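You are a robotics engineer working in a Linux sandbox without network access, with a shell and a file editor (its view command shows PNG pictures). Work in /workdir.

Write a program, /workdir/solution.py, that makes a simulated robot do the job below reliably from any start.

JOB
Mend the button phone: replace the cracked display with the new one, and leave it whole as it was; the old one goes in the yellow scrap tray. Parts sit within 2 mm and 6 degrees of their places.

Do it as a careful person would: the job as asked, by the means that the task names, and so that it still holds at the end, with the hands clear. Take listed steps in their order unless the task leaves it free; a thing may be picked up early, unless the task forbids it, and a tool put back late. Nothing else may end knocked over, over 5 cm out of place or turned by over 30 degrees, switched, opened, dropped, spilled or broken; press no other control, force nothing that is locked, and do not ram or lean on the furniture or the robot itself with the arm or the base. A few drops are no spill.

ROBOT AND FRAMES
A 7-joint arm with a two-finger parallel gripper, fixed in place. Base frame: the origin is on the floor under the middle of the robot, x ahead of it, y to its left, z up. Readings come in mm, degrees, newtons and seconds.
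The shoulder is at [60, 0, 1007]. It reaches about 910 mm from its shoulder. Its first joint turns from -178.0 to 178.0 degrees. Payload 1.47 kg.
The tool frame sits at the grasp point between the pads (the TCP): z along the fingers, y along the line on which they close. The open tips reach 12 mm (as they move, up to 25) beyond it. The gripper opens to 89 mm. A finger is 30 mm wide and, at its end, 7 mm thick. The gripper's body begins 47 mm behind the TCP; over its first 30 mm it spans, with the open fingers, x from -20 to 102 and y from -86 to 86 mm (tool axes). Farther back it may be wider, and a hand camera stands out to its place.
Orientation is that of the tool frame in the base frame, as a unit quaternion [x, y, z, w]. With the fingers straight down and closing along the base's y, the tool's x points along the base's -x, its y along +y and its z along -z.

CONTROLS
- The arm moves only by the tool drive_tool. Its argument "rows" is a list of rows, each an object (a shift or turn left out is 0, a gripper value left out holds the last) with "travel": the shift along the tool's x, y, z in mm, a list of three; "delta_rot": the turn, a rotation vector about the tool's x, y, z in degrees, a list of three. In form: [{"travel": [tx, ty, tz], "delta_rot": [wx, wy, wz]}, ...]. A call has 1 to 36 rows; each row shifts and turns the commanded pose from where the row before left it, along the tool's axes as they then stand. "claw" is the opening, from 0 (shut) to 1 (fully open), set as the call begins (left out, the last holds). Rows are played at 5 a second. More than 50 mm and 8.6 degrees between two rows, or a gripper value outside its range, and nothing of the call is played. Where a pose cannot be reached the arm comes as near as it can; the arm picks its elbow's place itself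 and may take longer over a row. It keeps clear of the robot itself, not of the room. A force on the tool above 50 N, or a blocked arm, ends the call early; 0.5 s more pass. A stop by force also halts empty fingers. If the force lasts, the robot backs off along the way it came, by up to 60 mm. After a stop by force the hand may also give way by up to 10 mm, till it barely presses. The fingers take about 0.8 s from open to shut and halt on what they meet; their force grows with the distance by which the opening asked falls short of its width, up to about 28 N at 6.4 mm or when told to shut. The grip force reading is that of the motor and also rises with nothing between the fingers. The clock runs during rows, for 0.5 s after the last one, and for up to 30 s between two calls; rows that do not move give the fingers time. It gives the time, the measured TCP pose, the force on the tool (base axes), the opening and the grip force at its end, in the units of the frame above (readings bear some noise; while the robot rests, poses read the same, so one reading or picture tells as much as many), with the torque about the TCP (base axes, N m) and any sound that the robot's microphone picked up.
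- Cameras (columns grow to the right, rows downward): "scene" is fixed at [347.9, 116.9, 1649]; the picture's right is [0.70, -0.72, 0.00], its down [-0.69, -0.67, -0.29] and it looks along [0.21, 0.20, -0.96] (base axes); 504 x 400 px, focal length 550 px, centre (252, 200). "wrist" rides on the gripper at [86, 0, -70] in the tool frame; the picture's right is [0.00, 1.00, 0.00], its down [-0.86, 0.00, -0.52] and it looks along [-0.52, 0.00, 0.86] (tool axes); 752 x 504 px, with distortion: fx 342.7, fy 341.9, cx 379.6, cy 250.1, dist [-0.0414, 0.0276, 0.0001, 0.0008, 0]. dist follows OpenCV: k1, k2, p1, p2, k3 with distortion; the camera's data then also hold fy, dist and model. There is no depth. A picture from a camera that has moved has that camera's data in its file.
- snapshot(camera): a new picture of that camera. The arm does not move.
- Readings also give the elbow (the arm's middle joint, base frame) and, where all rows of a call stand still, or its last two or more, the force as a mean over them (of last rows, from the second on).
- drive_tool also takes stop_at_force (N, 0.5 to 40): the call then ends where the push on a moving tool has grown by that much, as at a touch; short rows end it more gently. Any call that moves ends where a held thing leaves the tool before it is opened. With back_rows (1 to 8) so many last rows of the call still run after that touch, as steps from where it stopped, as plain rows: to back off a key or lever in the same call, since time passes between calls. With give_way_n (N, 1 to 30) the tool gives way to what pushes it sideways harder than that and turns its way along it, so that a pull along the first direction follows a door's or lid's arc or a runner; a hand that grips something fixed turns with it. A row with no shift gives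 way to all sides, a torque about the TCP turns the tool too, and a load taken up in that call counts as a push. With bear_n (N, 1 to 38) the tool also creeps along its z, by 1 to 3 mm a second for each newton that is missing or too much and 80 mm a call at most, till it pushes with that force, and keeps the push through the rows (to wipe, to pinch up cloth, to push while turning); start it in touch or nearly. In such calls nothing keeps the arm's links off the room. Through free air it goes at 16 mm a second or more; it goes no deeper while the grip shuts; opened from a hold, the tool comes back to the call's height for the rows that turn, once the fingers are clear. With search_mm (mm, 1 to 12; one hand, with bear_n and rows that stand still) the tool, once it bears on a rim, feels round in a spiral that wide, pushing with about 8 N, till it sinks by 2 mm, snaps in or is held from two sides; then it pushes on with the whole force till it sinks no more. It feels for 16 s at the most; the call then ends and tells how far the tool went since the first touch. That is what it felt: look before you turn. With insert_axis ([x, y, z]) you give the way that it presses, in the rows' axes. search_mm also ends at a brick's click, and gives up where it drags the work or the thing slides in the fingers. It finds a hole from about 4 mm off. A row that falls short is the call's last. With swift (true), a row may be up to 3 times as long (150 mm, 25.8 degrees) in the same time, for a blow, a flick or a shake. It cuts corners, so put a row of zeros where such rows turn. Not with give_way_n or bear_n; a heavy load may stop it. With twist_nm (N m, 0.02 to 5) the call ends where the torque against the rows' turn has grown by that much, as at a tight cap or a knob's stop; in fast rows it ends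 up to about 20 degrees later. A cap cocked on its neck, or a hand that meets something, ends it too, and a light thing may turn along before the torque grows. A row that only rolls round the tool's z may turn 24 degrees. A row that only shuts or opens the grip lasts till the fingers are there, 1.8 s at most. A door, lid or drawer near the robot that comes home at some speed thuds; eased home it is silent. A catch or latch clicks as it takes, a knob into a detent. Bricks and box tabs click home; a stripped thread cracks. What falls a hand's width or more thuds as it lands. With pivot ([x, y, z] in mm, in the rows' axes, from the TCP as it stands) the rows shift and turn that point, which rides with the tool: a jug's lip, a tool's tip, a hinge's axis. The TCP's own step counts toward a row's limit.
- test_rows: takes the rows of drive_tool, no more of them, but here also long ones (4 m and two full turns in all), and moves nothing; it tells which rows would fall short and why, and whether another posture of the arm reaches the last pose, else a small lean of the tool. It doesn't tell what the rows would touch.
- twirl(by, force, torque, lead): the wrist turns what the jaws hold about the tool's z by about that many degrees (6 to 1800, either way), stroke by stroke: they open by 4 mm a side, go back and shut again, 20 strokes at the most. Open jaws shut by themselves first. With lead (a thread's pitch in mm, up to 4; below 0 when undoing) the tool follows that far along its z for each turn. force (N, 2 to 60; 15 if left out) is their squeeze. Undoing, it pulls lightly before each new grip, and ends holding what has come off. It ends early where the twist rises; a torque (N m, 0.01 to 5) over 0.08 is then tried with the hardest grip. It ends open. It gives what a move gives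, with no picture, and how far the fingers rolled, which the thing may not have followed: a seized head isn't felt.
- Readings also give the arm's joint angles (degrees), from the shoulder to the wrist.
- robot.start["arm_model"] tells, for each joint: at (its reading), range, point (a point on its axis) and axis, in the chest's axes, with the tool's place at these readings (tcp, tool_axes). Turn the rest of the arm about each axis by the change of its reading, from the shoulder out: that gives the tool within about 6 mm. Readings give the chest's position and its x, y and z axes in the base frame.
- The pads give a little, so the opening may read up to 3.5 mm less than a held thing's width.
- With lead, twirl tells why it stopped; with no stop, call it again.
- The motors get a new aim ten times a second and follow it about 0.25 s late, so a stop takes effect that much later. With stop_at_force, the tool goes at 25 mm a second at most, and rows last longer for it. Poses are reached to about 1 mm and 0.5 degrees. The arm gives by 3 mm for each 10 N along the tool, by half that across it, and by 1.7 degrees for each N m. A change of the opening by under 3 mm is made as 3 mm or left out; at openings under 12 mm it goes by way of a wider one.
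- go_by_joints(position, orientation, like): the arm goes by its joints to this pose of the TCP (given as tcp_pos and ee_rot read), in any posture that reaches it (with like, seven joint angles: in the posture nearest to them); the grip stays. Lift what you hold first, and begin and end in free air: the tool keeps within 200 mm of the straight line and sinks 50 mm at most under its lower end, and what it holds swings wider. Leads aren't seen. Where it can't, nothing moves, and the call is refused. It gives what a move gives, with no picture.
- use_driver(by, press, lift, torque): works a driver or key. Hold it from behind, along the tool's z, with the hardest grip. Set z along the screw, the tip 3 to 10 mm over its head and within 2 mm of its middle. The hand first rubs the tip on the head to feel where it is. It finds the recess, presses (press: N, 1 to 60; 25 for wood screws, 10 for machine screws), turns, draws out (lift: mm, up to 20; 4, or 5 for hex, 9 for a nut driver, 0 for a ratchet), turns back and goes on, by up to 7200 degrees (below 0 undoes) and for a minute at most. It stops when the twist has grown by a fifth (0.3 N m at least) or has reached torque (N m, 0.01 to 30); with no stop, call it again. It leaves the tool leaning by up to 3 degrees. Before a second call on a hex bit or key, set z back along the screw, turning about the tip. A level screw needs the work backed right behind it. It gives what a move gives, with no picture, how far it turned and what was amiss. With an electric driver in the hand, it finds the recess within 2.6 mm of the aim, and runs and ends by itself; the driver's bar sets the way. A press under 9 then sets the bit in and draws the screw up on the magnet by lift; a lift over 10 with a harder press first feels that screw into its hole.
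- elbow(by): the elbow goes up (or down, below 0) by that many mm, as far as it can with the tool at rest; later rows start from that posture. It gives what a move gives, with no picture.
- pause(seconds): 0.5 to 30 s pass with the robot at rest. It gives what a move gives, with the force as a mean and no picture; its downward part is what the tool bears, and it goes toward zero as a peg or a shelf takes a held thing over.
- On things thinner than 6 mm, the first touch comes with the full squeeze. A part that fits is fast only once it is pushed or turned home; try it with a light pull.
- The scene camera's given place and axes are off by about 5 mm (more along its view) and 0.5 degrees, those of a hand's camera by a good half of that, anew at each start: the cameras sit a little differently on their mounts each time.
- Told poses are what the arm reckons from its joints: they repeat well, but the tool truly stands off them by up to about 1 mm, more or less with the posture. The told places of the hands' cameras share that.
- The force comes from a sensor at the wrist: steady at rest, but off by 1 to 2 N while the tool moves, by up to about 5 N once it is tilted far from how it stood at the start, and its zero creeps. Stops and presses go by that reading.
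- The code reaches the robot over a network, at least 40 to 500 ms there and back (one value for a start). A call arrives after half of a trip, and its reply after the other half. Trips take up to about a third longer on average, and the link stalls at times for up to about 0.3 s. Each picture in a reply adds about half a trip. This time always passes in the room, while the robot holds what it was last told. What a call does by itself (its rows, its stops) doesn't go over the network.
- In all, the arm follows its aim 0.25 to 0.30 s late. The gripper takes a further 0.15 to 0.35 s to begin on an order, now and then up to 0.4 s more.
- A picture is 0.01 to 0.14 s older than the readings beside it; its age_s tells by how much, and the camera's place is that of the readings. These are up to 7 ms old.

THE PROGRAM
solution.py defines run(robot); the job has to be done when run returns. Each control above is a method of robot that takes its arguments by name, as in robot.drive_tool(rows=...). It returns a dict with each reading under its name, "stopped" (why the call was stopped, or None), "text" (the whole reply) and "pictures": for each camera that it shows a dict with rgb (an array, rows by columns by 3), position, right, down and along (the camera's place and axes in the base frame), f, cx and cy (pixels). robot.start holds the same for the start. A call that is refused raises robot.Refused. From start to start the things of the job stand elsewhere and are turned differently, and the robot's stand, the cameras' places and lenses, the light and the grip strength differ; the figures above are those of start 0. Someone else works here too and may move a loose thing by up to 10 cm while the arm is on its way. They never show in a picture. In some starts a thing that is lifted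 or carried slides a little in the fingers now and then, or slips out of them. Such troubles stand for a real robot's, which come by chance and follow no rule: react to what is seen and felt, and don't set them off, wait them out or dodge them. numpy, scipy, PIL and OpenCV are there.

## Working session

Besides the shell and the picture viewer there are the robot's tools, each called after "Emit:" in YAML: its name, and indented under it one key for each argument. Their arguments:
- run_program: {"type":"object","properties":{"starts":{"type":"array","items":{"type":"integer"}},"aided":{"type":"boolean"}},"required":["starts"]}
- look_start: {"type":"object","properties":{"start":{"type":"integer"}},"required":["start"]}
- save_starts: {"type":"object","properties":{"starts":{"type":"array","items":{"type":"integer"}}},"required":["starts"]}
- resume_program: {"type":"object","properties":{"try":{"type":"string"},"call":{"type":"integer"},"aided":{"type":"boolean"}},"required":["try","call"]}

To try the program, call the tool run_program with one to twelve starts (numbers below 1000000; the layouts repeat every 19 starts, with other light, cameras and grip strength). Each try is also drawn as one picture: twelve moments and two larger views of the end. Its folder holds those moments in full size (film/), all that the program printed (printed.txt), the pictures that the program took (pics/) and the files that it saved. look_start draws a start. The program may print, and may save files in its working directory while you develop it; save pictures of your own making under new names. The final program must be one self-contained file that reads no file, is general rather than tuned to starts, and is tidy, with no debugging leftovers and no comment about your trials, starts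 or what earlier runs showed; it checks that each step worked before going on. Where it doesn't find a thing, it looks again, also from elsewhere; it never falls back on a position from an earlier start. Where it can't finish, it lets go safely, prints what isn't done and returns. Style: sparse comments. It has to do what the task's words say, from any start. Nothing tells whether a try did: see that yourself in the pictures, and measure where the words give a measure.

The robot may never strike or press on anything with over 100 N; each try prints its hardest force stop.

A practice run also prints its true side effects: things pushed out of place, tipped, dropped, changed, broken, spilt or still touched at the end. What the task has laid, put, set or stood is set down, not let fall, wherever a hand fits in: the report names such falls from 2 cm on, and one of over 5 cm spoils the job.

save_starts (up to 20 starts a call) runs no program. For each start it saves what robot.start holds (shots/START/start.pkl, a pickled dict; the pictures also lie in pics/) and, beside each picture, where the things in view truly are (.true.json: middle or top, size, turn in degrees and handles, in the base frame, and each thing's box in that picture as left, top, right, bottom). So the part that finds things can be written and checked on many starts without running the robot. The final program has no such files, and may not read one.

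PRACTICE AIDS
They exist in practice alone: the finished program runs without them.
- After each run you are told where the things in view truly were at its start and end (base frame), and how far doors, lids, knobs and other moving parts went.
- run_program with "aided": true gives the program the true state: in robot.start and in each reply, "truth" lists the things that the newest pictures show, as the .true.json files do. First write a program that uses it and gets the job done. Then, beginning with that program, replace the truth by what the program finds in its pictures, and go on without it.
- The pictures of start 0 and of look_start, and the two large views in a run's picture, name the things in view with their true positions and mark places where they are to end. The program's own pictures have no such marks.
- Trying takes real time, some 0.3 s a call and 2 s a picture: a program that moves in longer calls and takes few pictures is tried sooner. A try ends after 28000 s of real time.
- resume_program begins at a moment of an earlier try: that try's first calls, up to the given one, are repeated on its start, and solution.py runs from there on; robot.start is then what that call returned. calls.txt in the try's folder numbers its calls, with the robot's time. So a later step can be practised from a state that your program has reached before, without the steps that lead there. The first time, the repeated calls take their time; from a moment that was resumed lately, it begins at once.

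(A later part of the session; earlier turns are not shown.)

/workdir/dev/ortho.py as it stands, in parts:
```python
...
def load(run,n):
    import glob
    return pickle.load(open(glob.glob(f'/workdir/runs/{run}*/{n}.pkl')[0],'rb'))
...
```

```bash
cd /workdir/dev && cat p4_find.py p5_arm.py
```

```text
def fit(sights, start, sigma, reach=6., nudge=(0, 0, 0, 0, 0, 0)):
    """The pose near start that lays each (view, shape) on its edges, and the share of samples that meet one."""
    change, prior = np.array(nudge, float), np.diag(1 / np.square(np.array(sigma, float)))
    total = sum(len(shape) for _, shape in sights)
    for reach in np.round(2 * np.r_[reach, np.geomspace(reach, 1.5, 4), 1.5]) / 2:
        T = start @ twist(change)
        nudged = [start @ twist(change + step) for step in .01 * np.eye(6)]
        rows, shown = [np.zeros((0, 8))], 0
        for view, shape in sights:
            shape = view.visible(shape, T)
            shown += len(shape)
            if len(shape):
                uv, normal, strength = view.edges(shape, T, reach)
                gaps = np.array([((uv - view.project(apply(P, shape[:, :3]))) * normal).sum(1) for P in [T] + nudged])
                rows.append(np.c_[np.clip(strength / .2 - .4, 0, 1), gaps[0], (gaps[0] - gaps[1:]).T / .01])
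        rows = np.vstack(rows)
        trust, gap, slope, step = rows[:, 0], rows[:, 1], rows[:, 2:], np.zeros(6)
        for width in reach * np.array([.6, .4, .25, .2, .2]):
            weighted = slope.T * trust / (1 + ((gap - slope @ step) / width) ** 2) / (.3 * reach) ** 2
            step = np.linalg.solve(weighted @ slope + prior, weighted @ gap - prior @ change)
        change += step
    return start @ twist(change), trust @ np.exp(-((gap - slope @ step) / .8) ** 4) / max(shown, .4 * total)


def refine(view, shape, start, sigma, scatter=1., tries=10):
    """The best of several fits that begin a little apart, since parallel edges can trap a single one."""
    nudges = np.random.default_rng(0).uniform(-1, 1, (tries, 6)) * np.minimum(sigma, 2) * scatter
    fits = [fit([(view, shape)], start, sigma, reach) for reach in (3, 6)]
    fits += [fit([(view, shape)], start, sigma, 4, nudge) for nudge in nudges]
    return max(fits, key=lambda entry: entry[1])


def candidates(view, shape, around, radius, tilts):
    """Poses at the height of around at which the picture's edges run most like the shape's."""
    cell = max(1., 1.3 * norm(view.camera[:3, 3] - around[:3, 3]) / view.focal[0])
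    shape = shape[np.linspace(0, len(shape) - 1, min(len(shape), 70)).astype(int)]
    inner, margin = int(radius / cell), int(norm(shape[:, :3], axis=1).max() / cell) + 1

    @lru_cache(None)
    def gradient(z, colour):
        plan = cv2.GaussianBlur(view.plan(raised(around, z), inner + margin, cell), (0, 0), .6)
        if any(colour):
            plan = plan @ np.float32(colour)
        gx, gy = (np.atleast_3d(cv2.Sobel(plan, -1, k, 1 - k, ksize=1)) for k in (1, 0))
        size = np.sqrt((gx * gx + gy * gy).sum(2, keepdims=True) + .02 * gx.shape[2])
        return gx / size, gy / size

    @lru_cache(None)
    def match(z, wall, colour, sector):
        across = 0
        for gx, gy in (gradient(height, colour) for height in {z, z - wall}):
            part = gy * np.float32(np.cos(sector * np.pi / 8)) - gx * np.float32(np.sin(sector * np.pi / 8))
            across = np.maximum(across, part[..., 0] if any(colour) else norm(part, axis=2))
        return cv2.dilate(np.uint8(255 * across * across * across), np.ones((3, 3)))

    found = []
    for yaw, tilt in product(np.linspace(0, 360, int(2.4 * margin), endpoint=False), tilts):
        turn = pose(yaw=yaw) @ twist([0, 0, 0, *tilt, 0])
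        score = np.zeros((inner + 1, inner + 1), np.uint16)
        for x, y, z, dx, dy, _, *colour, wall in placed(turn, shape).tolist():
            layer = match(3 * round(z / 3), 3 * round(wall / 3), tuple(colour), round(atan2(dy, dx) * 8 / np.pi) % 16)
            score += layer[margin + round(y / cell)::2, margin + round(x / cell)::2][:inner + 1, :inner + 1]
        for _ in range(2):
            _, best, _, (u, v) = cv2.minMaxLoc(score)
            found.append((best, pose((2 * u - inner) * cell, (2 * v - inner) * cell) @ turn))
            cv2.circle(score, (u, v), margin // 3, 0, -1)
    kept = []
    for _, T in sorted(found, key=lambda entry: -entry[0]):
        if len(kept) < 5 and all(norm(offset(T, other)) > 15 for other in kept):
            kept.append(T)
    return [around @ T for T in kept]


def search(view, shape, around, radius, sigma, tilts=((0, 0),)):
    """Fitted poses of the shape with their shares, the best first."""
    fits = [refine(view, shape, T, sigma, tries=4) for T in candidates(view, shape, around, radius, tilts)]
    return sorted(fits, key=lambda entry: -entry[1])


def is_cracked(view, display):
    screen = view.plan(display @ pose(0, 2, 3.2), 24, .5).mean(2)
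    streaks = cv2.GaussianBlur(screen, (0, 0), 1) - cv2.GaussianBlur(screen, (0, 0), 4)
    return np.percentile(streaks, 92) > .1


def table_tint(view, phone):
    """Log colour of the table, taken on a ring round the jig."""
    ring = box(47, -92, 92, TABLE, ANY, 'nrl')
    ring = view.visible(np.vstack([ring, box(70, -110, 0, TABLE, ANY, 'n', pitch=.5)]), phone)
    return np.median(np.log(view.sample(view.project(apply(phone, ring[None, :, :3])), cv2.INTER_LINEAR) + .01)[0], 0)


def find_tray(view, phone, tint):
    plan = view.plan(phone @ pose(z=TABLE + 11), 200, 2.) - tint
    yellow = np.uint8((plan[..., 1] - plan[..., 2] > .4) & (abs(plan[..., 0] - plan[..., 1] + .1) < .35))
    yellow = cv2.morphologyEx(yellow, cv2.MORPH_OPEN, np.ones((5, 5)))
    for outline in cv2.findContours(yellow, cv2.RETR_EXTERNAL, cv2.CHAIN_APPROX_SIMPLE)[0]:
        (x, y), sides, _ = cv2.minAreaRect(2 * (outline - 200))
        if min(sides) > 45 and max(sides) < 160:
            found, share = search(view, TRAY, level(phone) @ pose(x, y, TABLE), 36, (9, 9, 2, .2, .2, 5))[0]
            if share > .5:
                return found
    return None


def free_places(view, phone, tint, half_size):
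    """Places on bare table with room for a rectangle, the handiest first."""
    plan = cv2.medianBlur(np.float32(view.plan(phone @ pose(z=TABLE), 150, 2.) - tint), 5)
    shade = plan.mean(2)
    bare = np.uint8((norm(plan - shade[..., None], axis=2) < .22) & (abs(shade) < .9))
    bare &= cv2.morphologyEx(shade, cv2.MORPH_GRADIENT, np.ones((3, 3))) < .3
    steps = 2. * np.arange(-150, 151)
    places = []
    for yaw, (across, along) in ((0, half_size), (90, half_size[::-1])):
        fits = cv2.erode(bare, np.ones((int(along) | 1, int(across) | 1)), borderValue=0)
        room = 2 * cv2.distanceTransform(fits, cv2.DIST_L2, 3)
        cost = np.hypot(steps, steps[:, None] + 130) + 2 * yaw - 8 * np.minimum(room, 8)
        places += [(cost[v, u], steps[u], steps[v], yaw) for v, u in np.argwhere(fits) if steps[v] < -40]
    return [phone @ pose(x, y, TABLE, yaw) for _, x, y, yaw in sorted(places)]


class Failure(Exception):
    """The job cannot go on."""


class Setback(Exception):
    """A step went wrong and has to be begun anew."""


class Arm:
    """The hand's pose has its origin at the TCP, z up the fingers and y away from the camera."""
    TO_TOOL = pose(yaw=90) @ np.diag([-1., 1, -1, 1])
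    FULL_OPENING, REACH, SHOULDER = 88.9, 715., np.array([60., 0])

    def __init__(self, robot):
        self.robot = robot
        self.note(robot.start)
        self.mount = inv(self.hand) @ told_camera(self.picture('wrist'))

    def note(self, reply):
        tool = pose(*reply['tcp_pos'])
        tool[:3, :3] = Rotation.from_quat(reply['ee_rot']).as_matrix()
        self.hand, self.opening, self.reply = tool @ inv(self.TO_TOOL), reply['grip_width'], reply

    def picture(self, camera):
        return self.robot.snapshot(camera=camera)['pictures'][camera]

    def look(self):
        x, z = self.opening / 2, -tip_depth(self.opening)
        fingers = [(side, low, high) for side in (self.hand, self.hand @ pose(yaw=180))
                   for low, high in (((x + 1.3, -16, z), (x + 10, 16, z + 45)),
                                     ((x + 2, -21, z + 32), (x + 45, 21, z + 90)))]
        return View(self.picture('wrist'), self.hand @ self.mount, fingers)

    def calibrate(self):
        """Find where the camera truly sits from the outlines of the fingers at several openings."""
        sights = []
        for opening in (88, 70, 52, 36, 24):
            self.grip(opening)
            sights.append((View(self.picture('wrist'), np.eye(4)), placed(inv(self.mount), finger_shape(self.opening))))
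        fits = [fit(sights, np.eye(4), (5, 5, 9, .4, .4, .4), 12, (x, y, z, 0, 0, 0))
                for x in (-4, 0, 4) for y in (-4, 0, 4) for z in (-8, 0, 8)]
        error, share = max(fits, key=lambda entry: entry[1])
        if share > .5:
            self.mount = self.mount @ inv(error)
        self.grip(self.FULL_OPENING)
        return share > .5

    def bearing(self, T):
        x, y = T[:2, 3] - self.SHOULDER
        return np.degrees(np.arctan2(y, x))

    def reaches(self, T):
        return 250 < norm(T[:2, 3] - self.SHOULDER) < self.REACH

    def swing(self, target):
        """Go by the joints into a posture with the elbow up and the last joint clear of its end."""
        tool = target @ self.TO_TOOL
        self.note(self.robot.go_by_joints(position=tool[:3, 3].tolist(),
                                          orientation=Rotation.from_matrix(tool[:3, :3]).as_quat().tolist(),
                                          like=[self.bearing(target) + 28, 35, -36, 96, 30, 60, 150]))

    def follow(self, ways, **options):
        """Drive through poses given as offsets from the present one; tell whether the call was stopped."""
        poses = [twist(way) @ self.TO_TOOL for way in (np.zeros(6), *ways, ways[-1], ways[-1])]
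        steps = [offset(a, b).round(4) for a, b in zip(poses, poses[1:])]
        rows = [{'travel': step[:3].tolist(), 'delta_rot': step[3:].tolist()} for step in steps]
        self.note(self.robot.drive_tool(rows=rows, **options))
        return self.reply['stopped'] is not None

    def move(self, target, pace=22., **options):
        way = offset(self.hand, target)
        length, angle = norm(way[:3]), norm(way[3:])
        count = int(min(max(.8 * np.sqrt(length), length / pace, angle / 5.7 + 1.5), 32))
        u = np.arange(1, count + 1) / count
        return self.follow(np.outer(u * u * (3 - 2 * u), way), **options)

    def nudge(self, target, slack):
        """Correct the axes that are off by more than slack; tell whether there were any."""
        way = offset(self.hand, target)
        axes = abs(way) > slack
        if axes.any():
            # Small moves are rounded to whole steps, so go out by several and come back.
            self.follow([axes * np.array([3.7, 3.7, 3.7, 1.6, 1.6, 1.6]), axes * way * np.where(abs(way) > 1, 1, .7)])
        return axes.any()

    def push(self, depth, force, creep=0.):
        """Go along the fingers by depth and then slowly by creep; tell whether a force ended it."""
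        steps = np.r_[np.linspace(0, depth, min(int(abs(depth) / 2.5) + 2, 16))[1:],
                      np.linspace(depth, depth + creep, min(int(creep / .6) + 1, 20))[1:]]
        return self.follow(np.outer(steps, [0, 0, -1, 0, 0, 0]), stop_at_force=force)

    def grip(self, opening):
        self.follow([np.zeros(6)], claw=float(np.clip(opening / self.FULL_OPENING, 0, 1)))

    def detour(self, target):
        """Poses that turn the hand the long way round, where its last joint would meet its end on the short one."""
        joint = self.reply['joint angles'][6] - yaw_of(inv(self.hand) @ target)
        joint += self.bearing(target) - self.bearing(self.hand)
        return [level(self.hand) @ pose(yaw=np.sign(joint) * turn) for turn in (120, 240) if abs(joint) > 183]
```

```bash
cd /workdir/dev && cat p6_job.py hooks.py build.sh lg.sh rv.py
```

```text
class Part:
    def __init__(self, name, shape, width, length, seat, tips, lift=11., squeeze=3.8):
        self.name, self.shape, self.width, self.length = name, shape, width, length
        self.seat = seat                              # its place in the phone
        self.grasp = pose(z=tip_depth(width) + tips)  # the hand, as seen from the part
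        self.lift = lift                              # how high over the board it is carried
        self.squeeze = squeeze                        # how far the fingers are told to close beyond its width
        self.pose = self.in_hand = None
        self.seated, self.misfits = False, 0


class Repair:
    LYING, HELD, FIXED = (5, 5, 5, 4, 4, 5), (.5, 3, 3, 2, 1.5, .5), (1, 1, .4, .05, .05, .2)
    LEANS = [(size * np.cos(a), size * np.sin(a)) for size in (15, 32) for a in np.arange(8) * np.pi / 4]
    CLEAR = 27.  # height over the board at which the empty fingers pass everything

    def __init__(self, robot):
        self.robot, self.arm = robot, Arm(robot)
        self.cover = Part('front cover', COVER, 49, 113, pose(y=-.2, z=-4.1), 2.5, lift=19, squeeze=9)
        self.keypad = Part('keypad', KEYPAD, 40, 60, pose(y=-28.9, z=-.2), .6)
        self.bezel = Part('bezel', BEZEL, 37, 65, pose(y=20.6), .2)
        self.old = Part('cracked display', DISPLAY, 34, 44, pose(y=20.6), 0)
        self.new = Part('new display', DISPLAY, 34, 44, pose(y=20.6), -.4)
        self.layers = [self.new, self.bezel, self.keypad, self.cover]
        self.phone = self.tint = self.held = None
        self.scrapped = False

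    # Finding things

    def find_phone(self):
        pictures = self.robot.start['pictures']
        for turn in (0, -30, 70, -100):
            if turn:
                pivot = pose(*Arm.SHOULDER)
                self.arm.swing(pivot @ pose(yaw=turn) @ inv(pivot) @ self.arm.hand)
                pictures = {name: self.arm.picture(name) for name in pictures}
            for name in ('scene', 'wrist'):
                view = View(pictures[name])
                for height in (780, 710, 850, 640):
                    found, share = search(view, PHONE, pose(450, 0, height), 550, (9, 9, 40, .3, .3, 5))[0]
                    if share > .7 and self.confirm_phone(level(found)):
                        return
        raise Failure('the phone was not found')

    def confirm_phone(self, guess):
        if np.cos(np.radians(yaw_of(guess) + 90 - self.arm.bearing(guess))) < 0:
            guess = guess @ pose(yaw=180)
        self.arm.swing(guess @ pose(-30, -110, 170))
        if not self.arm.calibrate():
            self.arm.move(guess @ pose(0, -60, 170))
            if not self.arm.calibrate():
                raise Failure('the hand camera does not show the fingers')
        self.arm.move(guess @ pose(0, -30, 110))
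        view = self.arm.look()
        found, share = search(view, PHONE, guess, 50, (9, 9, 20, .2, .2, 5))[0]
        if share < .65:
            return False
        self.phone = level(found)
        self.tint = table_tint(view, self.phone)
        for part in (self.old, *self.layers[1:]):
            part.pose, part.seated = self.phone @ part.seat, True
        return True

    def refit_phone(self, view, part):
        view.blocks.append((part.pose, (-part.width / 2, 5 - part.length / 2, 0), (part.width / 2, part.length / 2, 3)))
        landmarks = JIG if part in (self.cover, self.keypad) else BOARD
        found, share = refine(view, landmarks, level(self.phone), self.FIXED, tries=4)
        view.blocks.pop()
        if share < .35:
            raise Setback('the phone is not seen under the hand')
        self.phone = found

    def spot(self, view, part, around, radius):
        """The part's pose if the picture shows it lying or leaning, on the table or as high up as the phone."""
        for tilts in ([(0, 0)], self.LEANS):
            fits = []
            for height in np.arange(TABLE, 10, 10):
                fits += search(view, part.shape, level(around, self.phone[2, 3] + height), radius, self.LYING, tilts)
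            for found, share in sorted(fits, key=lambda entry: -entry[1]):
                if share > .72 and self.may_be(view, part, found):
                    return found
        return None

    def may_be(self, view, part, found):
        if not TABLE - 6 < found[2, 3] - self.phone[2, 3] < 13:
            return False
        return part.shape is not DISPLAY or is_cracked(view, found) == (part is self.old)

    def lookouts(self, near):
        """Pictures of the table from above, beginning near a place."""
        self.arm.grip(Arm.FULL_OPENING)
        x, y = offset(self.phone, near)[:2]
        grid = [(u, v) for u in (-260, -130, 0, 130, 240) for v in (-10, -110)]
        for u, v in [(x, min(y, 0))] + sorted(grid, key=lambda place: np.hypot(place[0] - x, place[1] - y)):
            target = self.phone @ pose(u, v, 110)
            if self.arm.reaches(target):
                self.travel(self.easy(target))
                yield self.arm.look()

    def find(self, part):
        """Bring the open hand over the part, wherever it lies now."""
        for _ in range(6):
            self.travel(level(part.pose, self.phone[2, 3] + self.CLEAR) @ part.grasp)
            self.arm.grip(part.width + 22)
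            view = self.arm.look()
            found, share = refine(view, part.shape, part.pose, self.LYING)
            if share < .72 or not self.may_be(view, part, found):
                found = self.spot(view, part, part.pose, 120)
            if found is None:
                part.pose = self.seek(part, part.pose)
                continue
            moved, part.pose = offset(level(part.pose), level(found)), found
            if norm(moved[:2]) < 3 and abs(moved[5]) < 3:
                return view
        raise Failure(f'the {part.name} is not seen in one place')

    def seek(self, part, near):
        for view in self.lookouts(near):
            found = self.spot(view, part, self.arm.hand, 150)
            if found is not None:
                return found
        raise Failure(f'the {part.name} was not found')

    def seek_tray(self):
        tint = table_tint(View(self.robot.start['pictures']['scene']), self.phone)
        hint = find_tray(View(self.arm.picture('scene')), self.phone, tint)
        for view in self.lookouts(self.phone if hint is None else hint):
            tray = find_tray(view, self.phone, self.tint)
            if tray is not None:
                return tray
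        raise Failure('the scrap tray was not found')

    def on_phone(self, part):
        x, y, z = offset(self.phone, part.pose)[:3]
        return z > TABLE + 6 and max(abs(x) - 25, abs(y) - 57) < part.length / 2

    def sits(self, part, view, gap=0.):
        """Whether the part lies square in its seat, with no corner higher than gap."""
        part.pose, share = refine(view, part.shape, part.pose, self.LYING)
        self.refit_phone(view, part)
        x, y, z, pitch, roll, yaw = offset(self.phone @ part.seat, part.pose)
        corner = z + np.radians(abs(pitch) * part.length + abs(roll) * part.width) / 2
        return share > .6 and abs(x) < .9 and abs(y) < 1.3 and abs(yaw) < 2 and corner < gap + .95

    def in_tray(self, tray):
        x, y, z = offset(tray, self.old.pose)[:3]
        return abs(x) < 35 and abs(y) < 45 and z < 8

    # Moving things

    def easy(self, target):
        """The target, turned as far as it takes to keep the last joint off its end."""
        lead = (yaw_of(target) + 90 - self.arm.bearing(target) + 90) % 360 - 90
        return target @ pose(yaw=max(0, 4 - lead))

    def travel(self, target):
        """Go up first and down last, so that the hand passes over everything."""
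        arm = self.arm
        rise = target[2, 3] - arm.hand[2, 3]
        if rise > 1.5:
            self.go(raised(arm.hand, rise))
        for step in arm.detour(target):
            self.go(step, stop_at_force=5)
        if rise < -3:
            self.go(raised(target, -rise))
        self.go(target)

    def go(self, target, **options):
        if self.held:
            options['stop_at_force'] = 5
        stopped = self.arm.move(target, **options)
        self.check_grip()
        if stopped:
            raise Setback('the hand met something on its way')

    def push(self, depth, force, creep=0.):
        touched = self.arm.push(depth, force, creep)
        self.check_grip()
        return touched

    def check_grip(self):
        part = self.held
        if part:
            part.pose = self.arm.hand @ part.in_hand
            if self.arm.opening < part.width - 2.5:
                self.held = None
                raise Setback(f'the {part.name} slipped out')

    def watch(self):
        """See how the held part sits in the fingers."""
        part, view = self.held, self.arm.look()
        found, share = refine(view, part.shape, part.pose, self.HELD)
        if share < .7:
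            found, share = refine(view, part.shape, part.pose, (.5, 6, 4, 9, 3, 1), 5, 60)
        if share < .55:
            raise Setback(f'the {part.name} is not seen in the fingers')
        part.pose, part.in_hand = found, inv(self.arm.hand) @ found
        return view

    def pick(self, part):
        """Take the part that the hand stands over and lift it to its carrying height."""
        arm = self.arm
        arm.grip(part.width + 10)
        for height, slack in ((6, (.3, 1, 9, .7, .7, .5)), (0, (9, 9, .45, 9, 9, 9))):
            target = (part.pose if tilt_of(part.pose) > 1.5 else level(part.pose)) @ part.grasp @ pose(z=height)
            if arm.move(target, pace=3.5 if height else 1.2, stop_at_force=4):
                if offset(target, arm.hand)[2] > 2.5:
                    raise Setback(f'the fingers do not get down beside the {part.name}')
            else:
                for _ in range(2):
                    arm.nudge(target, slack)
            found, share = refine(arm.look(), part.shape, part.pose, self.LYING)
            if share < .6 or norm(offset(part.pose, found)[:2]) > 3:
                raise Setback(f'the {part.name} is no longer under the hand')
            part.pose = found
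        part.seated = False
        arm.grip(part.width - part.squeeze)
        if abs(arm.opening - part.width) > 2:
            raise Setback(f'the fingers did not close on the {part.name}')
        self.held, part.in_hand = part, inv(arm.hand) @ part.pose
        if self.push(min(part.pose[2, 3] - self.phone[2, 3] - part.lift, -4), 32 if part is self.cover else 6):
            raise Setback(f'the {part.name} does not come up')
        self.watch()

    def carry(self, goal):
        part = self.held
        self.travel(level(goal, self.phone[2, 3] + part.lift) @ inv(level(part.in_hand)))

    def set_down(self, goal):
        """Lower the held part till it rests; tell whether it rests at the goal's height."""
        part = self.held
        touched = self.push(part.pose[2, 3] - goal[2, 3] - 4, 2.5, creep=9)
        return touched and part.pose[2, 3] < goal[2, 3] + 2.5

    def open_hand(self):
        self.held = None
        self.arm.grip(self.arm.opening + 10)

    def rise(self):
        height = self.phone[2, 3] + self.CLEAR + 24 - self.arm.hand[2, 3]
        if height > 1:
            self.arm.move(raised(self.arm.hand, height))

    def align(self):
        """Bring the held part to where a straight push along the fingers seats it."""
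        arm, part = self.arm, self.held
        for slack in np.linspace(.26, .5, 7):
            self.refit_phone(self.watch(), part)
            seat = self.phone @ part.seat
            landing = pose(*arm.hand[:3, 2] * (seat[2, 3] - part.pose[2, 3])) @ part.pose
            if not arm.nudge(level(seat) @ inv(level(landing)) @ arm.hand, slack):
                return
            self.check_grip()

    def press_home(self):
        """Push the cover down by its side rails till it snaps in."""
        self.go(self.phone @ self.cover.seat @ pose(0, 9, 18 + tip_depth(33)))
        self.arm.grip(33)
        for force in (25, 33):
            self.arm.push(2, force, creep=force)
            if 'snap' in self.arm.reply['text']:
                break
        self.rise()

    # The steps

    def lay_aside(self, part):
        self.travel(self.phone @ pose(-50, -115, 190))
        self.arm.grip(Arm.FULL_OPENING)
        places = free_places(self.arm.look(), self.phone, self.tint, (part.width / 2 + 20, part.length / 2 + 2))
        places = [place for place in places if self.arm.reaches(place)]
        if not places:
            raise Failure(f'there is no room for the {part.name}')
        self.find(part)
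        if not self.on_phone(part):
            return
        self.pick(part)
        while places:
            place = places[0]
            self.carry(place)
            self.watch()
            if self.set_down(place):
                return self.open_hand()
            places = [other for other in places if norm(other[:2, 3] - place[:2, 3]) > 50]
        raise Setback(f'there is no room for the {part.name}')

    def scrap(self, part):
        tray = self.seek_tray()
        self.find(part)
        if not self.in_tray(tray):
            self.pick(part)
            for _ in range(4):
                self.carry(self.easy(pose(*tray[:3, 3], yaw_of(self.phone))))
                tray = find_tray(self.watch(), self.phone, self.tint)
                if tray is None:
                    self.carry(self.phone @ part.seat)
                    raise Setback('the scrap tray is no longer there')
                if norm(offset(tray, part.pose)[:2]) < 8:
                    break
            if not self.set_down(raised(tray, 4)):
                raise Setback('the display does not rest on the floor of the tray')
            self.open_hand()
            tray = find_tray(self.find(part), self.phone, self.tint)
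        self.scrapped = tray is not None and self.in_tray(tray)

    def put_in(self, part):
        if part.pose is None:
            part.pose = self.seek(part, self.phone @ pose(130))
        view = self.find(part)
        gap = 1.5 if part is self.cover else 0
        if not (self.on_phone(part) and self.sits(part, view, gap)):
            self.pick(part)
            self.carry(self.phone @ part.seat)
            self.align()
            self.set_down(self.phone @ part.seat)
            self.open_hand()
            if not self.sits(part, self.arm.look(), gap):
                self.misfit(part)
        if part is self.cover:
            self.press_home()
            if not self.sits(part, self.find(part)):
                self.misfit(part)
        part.seated = True

    def misfit(self, part):
        """After two misfits the layers under the part are in doubt as well."""
        part.misfits += 1
        if part.misfits % 2 == 0:
            index = self.layers.index(part)
            for layer in self.layers[max(index - part.misfits // 2, 0):index]:
                layer.seated = False
        raise Setback(f'the {part.name} did not go into its place')

    def next_step(self):
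        """Clear the way to the lowest layer that is not right, then put that layer in."""
        for index, layer in enumerate(self.layers):
            if not layer.seated:
                above = [part for part in self.layers[index + 1:] if self.on_phone(part)]
                if above:
                    return self.lay_aside, above[-1]
                return (self.put_in, layer) if self.scrapped else (self.scrap, self.old)
        return None, None

    def let_go(self):
        """Leave whatever is held on something that bears it."""
        if self.held:
            self.arm.push(0, 3, creep=50)
            self.held.pose = self.arm.hand @ self.held.in_hand
        self.open_hand()

    def mend(self):
        self.find_phone()
        for _ in range(20):
            step, part = self.next_step()
            if step is None:
                return self.travel(self.phone @ pose(0, -100, 170))
            try:
                step(part)
            except Setback as trouble:
                print(f'Trying again: {trouble}.')
                self.let_go()
            self.rise()
        raise Failure('too many steps went wrong')

    def run(self):
        try:
            self.mend()
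        except (Failure, Setback, self.robot.Refused) as trouble:
            left = [f'fitting the {part.name}' for part in self.layers if not part.seated]
            print(f'Stopped: {trouble}. Not done:', ', '.join(['scrapping the old display'] * (not self.scrapped) + left))
            self.let_go()
            if self.phone is not None:
                self.rise()


def run(robot):
    Repair(robot).run()


# ---- development hooks ----
import pickle as _pk, sys as _sys, traceback as _tb
cv2.setNumThreads(1)
_L = open('log.txt', 'w', buffering=1); _S = dict(n=0, job=None, fits=[], pics=[], truth={}, calls=0)
def _log(*a): print(*a, file=_L)
def _f(v, d=2): return '[' + ' '.join(f'{x:.{d}f}' for x in v) + ']'
def _who():
    f, out = _sys._getframe(2), []
    while f is not None:
        if f.f_code.co_qualname.startswith('Repair.') and f.f_code.co_name not in ('run', 'mend', 'go', 'push'): out.append(f.f_code.co_name)
        f = f.f_back
    return '/'.join(out[::-1][-3:])
def _rel(T):
    j = _S['job']
    return offset(j.phone if j is not None and j.phone is not None else np.eye(4), T)
_KEYS = ('t', 'tcp_pos', 'ee_rot', 'ft_force', 'wrist_torque', 'grip_width', 'finger_force', 'joint angles', 'elbow', 'chest position', 'chest axes', 'truth', "joints allow a turn about the tool's z of", 'mean force')
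class _Robot:
    def __init__(s, r): s.r, s.start, s.Refused = r, r.start, r.Refused
    def __getattr__(s, name):
        def call(**k):
            d = getattr(s.r, name)(**k); _S['calls'] += 1
            if name == 'snapshot':
                _S['n'] += 1; p = dict(d['pictures'][k['camera']])
                cv2.imwrite(f"v{_S['n']:03d}.png", p.pop('rgb')[..., ::-1]); _S['pics'].append(p)
                for t in d.get('truth') or []:
                    key = (t.get('centre'), t.get('yaw'), t.get('tilt'))
                    if 'centre' in t and 'cell' not in t['name'] and _S['truth'].get(t['name']) != key:
                        _S['truth'][t['name']] = key; _S.setdefault('sizes', {})[t['name']] = t; _log('      truth', t['name'], _f(_rel(pose(*t['centre'], t['yaw']))[[0, 1, 2, 5]], 1), t.get('tilt'))
            elif 'tcp_pos' in d:
                extra = [l[:110] for l in d['text'].split('\n') if l.split(':')[0] not in _KEYS]
                extra = ['TOUCH' if 'changed by as much' in l else l for l in extra]
                T = pose(*d['tcp_pos']); T[:3, :3] = Rotation.from_quat(d['ee_rot']).as_matrix()
                _log(f"{_S['calls']} {d['t']:.0f}s {_who()}", _f(_rel(T @ inv(Arm.TO_TOOL)), 1), 'F', _f(d['ft_force'], 1), 'w', d['grip_width'], d['finger_force'], 'J', _f(np.array(d['joint angles'])[[2, 3, 6]], 0), *extra)
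            return d
        return call
_refine, _search, _cracked = refine, search, is_cracked
def _name(shape): return next((k for k, v in globals().items() if v is shape), '?')
def _rec(view, shape, T, q, start, tag, more=''):
    j = _S['job']
    _S['fits'].append(dict(n=_S['n'], shape=_name(shape), T=T, q=q, start=start, camera=view.camera, blocks=view.blocks, who=tag, phone=j.phone, hand=j.arm.hand))
    _log(f"   v{_S['n']} {tag} {_name(shape)} {q:.2f}", _f(_rel(T)), 'hand', _f(offset(j.arm.hand, T)), more)
def refine(view, shape, start, *a, **k):
    T, q = _refine(view, shape, start, *a, **k)
    if _sys._getframe(1).f_code.co_qualname.startswith('Repair.'): _rec(view, shape, T, q, start, _who())
    return T, q
def search(view, shape, around, *a, **k):
    r = _search(view, shape, around, *a, **k); _rec(view, shape, *r[0], around, _who() + ':search', _f([q for _, q in r])); return r
def is_cracked(view, T):
    s = view.plan(T @ pose(0, 2, 3.2), 24, .5).mean(2); _log('      streaks %.3f' % np.percentile(cv2.GaussianBlur(s, (0, 0), 1) - cv2.GaussianBlur(s, (0, 0), 4), 92)); return _cracked(view, T)
def _wrap(cls, name, after):
    old = getattr(cls, name)
    def new(s, *a, **k):
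        r = old(s, *a, **k); after(s, r); return r
    setattr(cls, name, new)
_wrap(Repair, 'next_step', lambda s, r: _log('== STEP', r[0] and r[0].__name__, r[1] and r[1].name))
_cs = Repair.sits
def _sits(s, part, *a):
    r = _cs(s, part, *a); _log('== SEAT', part.name, r, _f(offset(s.phone @ part.seat, part.pose))); return r
Repair.sits = _sits
_rp = Repair.refit_phone
def _refit(s, view, part):
    _rp(s, view, part); _log('      MISFIT', _f(offset(s.phone @ part.seat, part.pose)))
Repair.refit_phone = _refit
_wrap(Arm, 'calibrate', lambda s, r: _log('      MOUNT', r, _f(s.mount[:3, 3])))
_wrap(Setback, '__init__', lambda s, r: _log('!! SETBACK', s.args))
_wrap(Failure, '__init__', lambda s, r: _log('!! FAILURE', s.args))
def run(robot):
    _S['job'] = Repair(_Robot(robot))
    try: _S['job'].run()
    except Exception: _log('!! CRASH', _tb.format_exc()); raise
    finally: _pk.dump(dict(fits=_S['fits'], pics=_S['pics'], sizes=_S.get('sizes')), open('fits.pkl', 'wb'))
#!/bin/sh
cd /workdir/dev && cat p[1-6]_*.py > final.py && cat final.py $* > ../solution.py && python3 -m py_compile ../solution.py && rm -rf ../__pycache__
#!/bin/sh
# lg.sh run pattern : compact log lines
grep -E "${2:-==|!!}" /workdir/runs/$1/log.txt | sed -e 's/ J \[[^]]*\]//' -e 's/lay_aside\///; s/put_in\///; s/scrap\///' | cut -c1-${3:-150}
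"""rv.py run scale cols n1 n2:SHAPE n3:all ...  draws logged fits"""
from t1 import *
import os
exec(open('/workdir/dev/draw.py').read())
from ortho import save
class Run:
    def __init__(s,name):
        s.dir=glob.glob(f'/workdir/runs/{name}')[0] if glob.glob(f'/workdir/runs/{name}') else sorted(glob.glob(f'/workdir/runs/{name}*'))[0];d=pickle.load(open(s.dir+'/fits.pkl','rb'));s.fits,s.pics=d['fits'],d['pics']
    def pic(s,n): return dict(s.pics[n-1],rgb=cv2.imread(f'{s.dir}/v{n:03d}.png')[...,::-1])
    def view(s,f): return View(s.pic(f['n']),f['camera'],f['blocks'])
    def at(s,n,shape=None): return [f for f in s.fits if f['n']==n and shape in(None,f['shape'])]
if __name__=='__main__':
    r=Run(sys.argv[1]);ims=[];sc=float(sys.argv[2])
    for a in sys.argv[4:]:
        if '/' in a: nm,a=a.split('/');r=Run(nm)
        n,_,sh=a.partition(':');n=int(n)
        if sh=='all' or ',' in sh:
            im=r.pic(n)['rgb'][::-1,::-1,::-1]
            if ',' in sh: b=eval(sh);im=cv2.resize(im[b[1]:b[3],b[0]:b[2]].copy(),None,fx=sc,fy=sc,interpolation=cv2.INTER_CUBIC)
            else: im=cv2.resize(im.copy(),None,fx=.6,fy=.6,interpolation=cv2.INTER_AREA)
            im=np.uint8(255*(im/255)**.8);cv2.putText(im,str(n),(3,14),0,.5,(255,255,0));ims.append(im);continue
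        F=r.at(n,sh or None);f=max([g for g in F if g['shape']==F[0]['shape']],key=lambda f:f['q'])
        ims.append(draw(r.view(f),[(globals()[f['shape']],f['T'])],sc*(.5 if f['shape'] in('COVER','JIG','BOARD') else 1),22,f"{n} {f['q']:.2f}"))
    save('a',ims,int(sys.argv[3]))
```

```bash
cd /workdir/dev && ./lg.sh 017_start0 "==|!!|truth|left the tool" 170 | head -60; python3 -c "
import pickle
for s in (0,4):
    d=pickle.load(open(f'/workdir/runs/017_start{s}/fits.pkl','rb'))['sizes']
    for k,v in d.items(): print(v)
"
```

```text
      truth new display [689.0 223.0 753.0 -58.0] 0
      truth display bezel [582.0 327.0 769.0 -45.0] 0
      truth keypad [546.0 292.0 771.0 -45.0] 0
      truth front cover [564.0 310.0 768.0 -45.0] 0
      truth cracked display [579.0 324.0 768.0 -45.0] 0
      truth scrap tray [451.0 423.0 751.0 -45.0] 0
      truth display rest [663.0 162.0 745.0 -58.0] 0
      truth button phone leaflet [678.0 492.0 873.0 -46.0] 0
      truth torch lens [738.0 -19.0 746.0 -45.0] 0
== STEP lay_aside front cover
      truth earpiece [-0.6 47.4 5.4 -0.0] 0
      truth front cover [0.8 -0.7 24.4 -0.0] 0
      truth front cover [-94.0 -133.6 24.4 -0.0] 0
== STEP lay_aside keypad
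      truth front cover [-94.0 -132.2 -20.6 -0.0] 0
      truth keypad [-0.6 -26.1 16.4 -0.0] 0
      truth keypad [0.1 -130.1 15.4 -0.0] 0
== STEP lay_aside bezel
      truth keypad [0.1 -130.1 -21.6 -0.0] 0
      truth display bezel [0.9 24.8 13.4 -0.0] 0
      truth earpiece [0.2 48.1 16.4 -0.0] 0
      truth display bezel [59.5 -158.4 13.4 -0.0] 1
      truth earpiece [59.5 -135.8 16.4 -0.0] 1
== STEP scrap cracked display
      truth display bezel [60.2 -159.1 -24.6 -0.0] 0
      truth earpiece [59.5 -135.8 -21.6 -0.0] 0
      truth cracked display [0.9 20.5 11.4 -0.0] 1
      truth cracked display [-160.4 -0.6 12.4 6.0] 2
      truth cracked display [-159.7 0.1 -20.6 6.0] 0
== STEP put_in new display
      truth new display [150.1 26.8 12.4 -13.0] 0
      truth new display [-0.6 19.1 11.4 -0.0] 1
      truth new display [0.2 19.6 11.4 -0.0] 1
      truth new display [0.2 19.6 1.4 -0.0] 0
== SEAT new display True [-0.11 0.12 -0.26 0.07 -0.02 0.09]
== STEP put_in bezel
      truth display bezel [60.2 -159.4 13.6 -0.0] 0
      truth earpiece [59.5 -136.1 16.6 -0.0] 0
145 280s carry/travel [20.8 -44.6 36.2 0.1 -0.0 0.0] F [0.4 -0.3 -0.7] w 31.5 0.0 stopped in row 7: the held thing left the tool; the commanded pose is now the measured o
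!! SETBACK ('the bezel slipped out',)
== STEP put_in bezel
      truth display bezel [38.3 -42.8 -13.4 -0.0] 38
      truth earpiece [86.4 -13.1 -24.4 45.0] 0
== SEAT bezel False [-3.13 -0.79 0.00 -1.93 -0.25 0.10]
!! SETBACK ('the fingers did not close on the bezel',)
== STEP put_in bezel
== SEAT bezel False [-2.61 -3.07 3.16 -3.45 -0.08 -0.12]
!! SETBACK ('the fingers did not close on the bezel',)
== STEP put_in bezel
== SEAT bezel False [-2.98 -1.23 0.93 -2.32 0.25 0.12]
!! SETBACK ('the fingers did not close on the bezel',)
== STEP put_in bezel
      truth new display [-0.6 20.5 1.2 0.0] 0
== SEAT bezel False [-3.23 -0.31 -0.51 -1.34 -0.34 0.13]
!! SETBACK ('the fingers did not close on the bezel',)
== STEP put_in bezel
== SEAT bezel False [-3.26 -0.27 -0.53 -1.43 -0.23 0.07]
!! SETBACK ('the fingers did not close on the bezel',)
== STEP put_in bezel
== SEAT bezel False [-2.58 -2.90 3.11 -3.56 0.11 0.06]
{'name': 'new display', 'centre': [579.0, 324.0, 768.0], 'size': [34.0, 44.0, 3.0], 'yaw': -45.0, 'tilt': 0, 'foot_top_z': [766.0, 769.0]}
{'name': 'display bezel', 'centre': [562.0, 253.0, 753.0], 'size': [37.0, 56.0, 5.0], 'yaw': -45.0, 'tilt': 38, 'foot_top_z': [740.0, 766.0]}
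{'name': 'keypad', 'centre': [473.0, 218.0, 745.0], 'size': [40.0, 53.0, 10.0], 'yaw': -45.0, 'tilt': 0, 'foot_top_z': [740.0, 750.0]}
{'name': 'front cover', 'centre': [405.0, 283.0, 746.0], 'size': [49.0, 113.0, 13.0], 'yaw': -45.0, 'tilt': 0, 'foot_top_z': [740.0, 753.0]}
{'name': 'cracked display', 'centre': [452.0, 423.0, 746.0], 'size': [34.0, 44.0, 3.0], 'yaw': -39.0, 'tilt': 0, 'foot_top_z': [744.0, 747.0]}
{'name': 'scrap tray', 'centre': [451.0, 423.0, 751.0], 'size': [100.0, 120.0, 22.0], 'yaw': -45.0, 'tilt': 0, 'foot_top_z': [740.0, 762.0]}
{'name': 'display rest', 'centre': [663.0, 162.0, 745.0], 'size': [150.0, 210.0, 11.0], 'yaw': -58.0, 'tilt': 0, 'foot_top_z': [740.0, 751.0]}
{'name': 'button phone leaflet', 'centre': [678.0, 492.0, 873.0], 'size': [420.0, 193.0, 265.0], 'yaw': -46.0, 'tilt': 0, 'foot_top_z': [740.0, 1005.0]}
{'name': 'torch lens', 'centre': [738.0, -19.0, 746.0], 'size': [27.0, 27.0, 12.0], 'yaw': -45.0, 'tilt': 0, 'foot_top_z': [740.0, 752.0]}
{'name': 'earpiece', 'centre': [617.0, 240.0, 742.0], 'size': [14.0, 7.0, 3.0], 'yaw': 0.0, 'tilt': 0, 'foot_top_z': [740.0, 743.0]}
{'name': 'new display', 'centre': [508.0, 395.0, 768.0], 'size': [34.0, 44.0, 3.0], 'yaw': -45.0, 'tilt': 0, 'foot_top_z': [766.0, 769.0]}
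{'name': 'display bezel', 'centre': [511.0, 398.0, 769.0], 'size': [37.0, 56.0, 5.0], 'yaw': -45.0, 'tilt': 0, 'foot_top_z': [766.0, 771.0]}
{'name': 'keypad', 'centre': [476.0, 362.0, 771.0], 'size': [40.0, 53.0, 10.0], 'yaw': -45.0, 'tilt': 0, 'foot_top_z': [766.0, 776.0]}
{'name': 'front cover', 'centre': [494.0, 380.0, 768.0], 'size': [49.0, 113.0, 13.0], 'yaw': -45.0, 'tilt': 0, 'foot_top_z': [762.0, 775.0]}
{'name': 'cracked display', 'centre': [381.0, 494.0, 746.0], 'size': [34.0, 44.0, 3.0], 'yaw': -29.0, 'tilt': 0, 'foot_top_z': [744.0, 747.0]}
{'name': 'scrap tray', 'centre': [381.0, 493.0, 751.0], 'size': [100.0, 120.0, 22.0], 'yaw': -45.0, 'tilt': 0, 'foot_top_z': [740.0, 762.0]}
{'name': 'display rest', 'centre': [592.0, 197.0, 745.0], 'size': [150.0, 210.0, 11.0], 'yaw': -36.0, 'tilt': 0, 'foot_top_z': [740.0, 751.0]}
{'name': 'button phone leaflet', 'centre': [640.0, 520.0, 873.0], 'size': [420.0, 193.0, 265.0], 'yaw': -45.0, 'tilt': 0, 'foot_top_z': [740.0, 1005.0]}
{'name': 'torch lens', 'centre': [667.0, 51.0, 746.0], 'size': [27.0, 27.0, 12.0], 'yaw': -45.0, 'tilt': 0, 'foot_top_z': [740.0, 752.0]}
{'name': 'earpiece', 'centre': [455.0, 229.0, 742.0], 'size': [14.0, 7.0, 3.0], 'yaw': 136.0, 'tilt': 180, 'foot_top_z': [740.0, 743.0]}
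{'name': 'port cover', 'centre': [716.0, 2.0, 744.0], 'size': [29.0, 21.0, 8.0], 'yaw': -45.0, 'tilt': 0, 'foot_top_z': [740.0, 748.0]}
```

```bash
cd /workdir/dev && ./lg.sh 017_start4 "==|!!|truth (ear|display bez)|left the tool" 170 | head -60
```

```text
      truth display bezel [511.0 398.0 769.0 -45.0] 0
== STEP lay_aside front cover
      truth earpiece [-0.1 47.6 5.9 0.1] 0
== STEP lay_aside keypad
== STEP lay_aside bezel
      truth display bezel [-0.7 24.2 12.9 0.1] 0
      truth earpiece [-0.8 46.9 15.9 0.1] 0
      truth display bezel [70.2 -129.8 13.9 0.1] 0
      truth earpiece [70.2 -107.2 16.9 0.1] 0
== STEP scrap cracked display
      truth display bezel [70.2 -129.8 -24.1 0.1] 0
      truth earpiece [70.2 -107.2 -21.1 0.1] 0
== STEP put_in new display
== SEAT new display True [0.37 0.21 -0.24 0.12 -0.10 0.06]
== STEP put_in bezel
138 292s pick [70.1 -133.4 33.5 -0.4 -0.1 -0.0] F [-0.3 0.4 0.1] w 31.6 0.0 stopped in row 15: the held thing left the tool; the commanded pose is now the measured one
!! SETBACK ('the bezel slipped out',)
== STEP put_in bezel
      truth display bezel [72.6 -131.7 -24.5 -2.8] 0
      truth earpiece [79.7 -134.5 -24.5 -178.8] 180
      truth display bezel [72.7 -131.7 13.5 -2.8] 0
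      truth display bezel [-0.7 24.3 12.6 0.2] 0
      truth display bezel [-0.7 24.2 2.6 0.2] 0
== SEAT bezel True [-0.42 0.06 -0.11 0.01 -0.06 0.07]
== STEP put_in keypad
178 375s carry/travel [-0.5 -29.4 36.3 -0.1 -0.1 -0.0] F [-0.1 -0.4 -0.2] w 34.0 0.1 stopped in row 10: the held thing left the tool; the commanded pose is now the measur
!! SETBACK ('the keypad slipped out',)
== STEP put_in keypad
== SEAT keypad False [-0.91 -5.65 1.09 -2.77 -0.19 1.96]
== SEAT keypad True [0.33 -0.13 -0.15 -0.06 0.11 0.03]
== STEP put_in front cover
== SEAT front cover True [-0.28 0.27 1.20 -0.06 -0.08 -0.06]
== SEAT front cover True [-0.08 0.08 -0.02 0.07 0.13 -0.04]
== STEP None None
```

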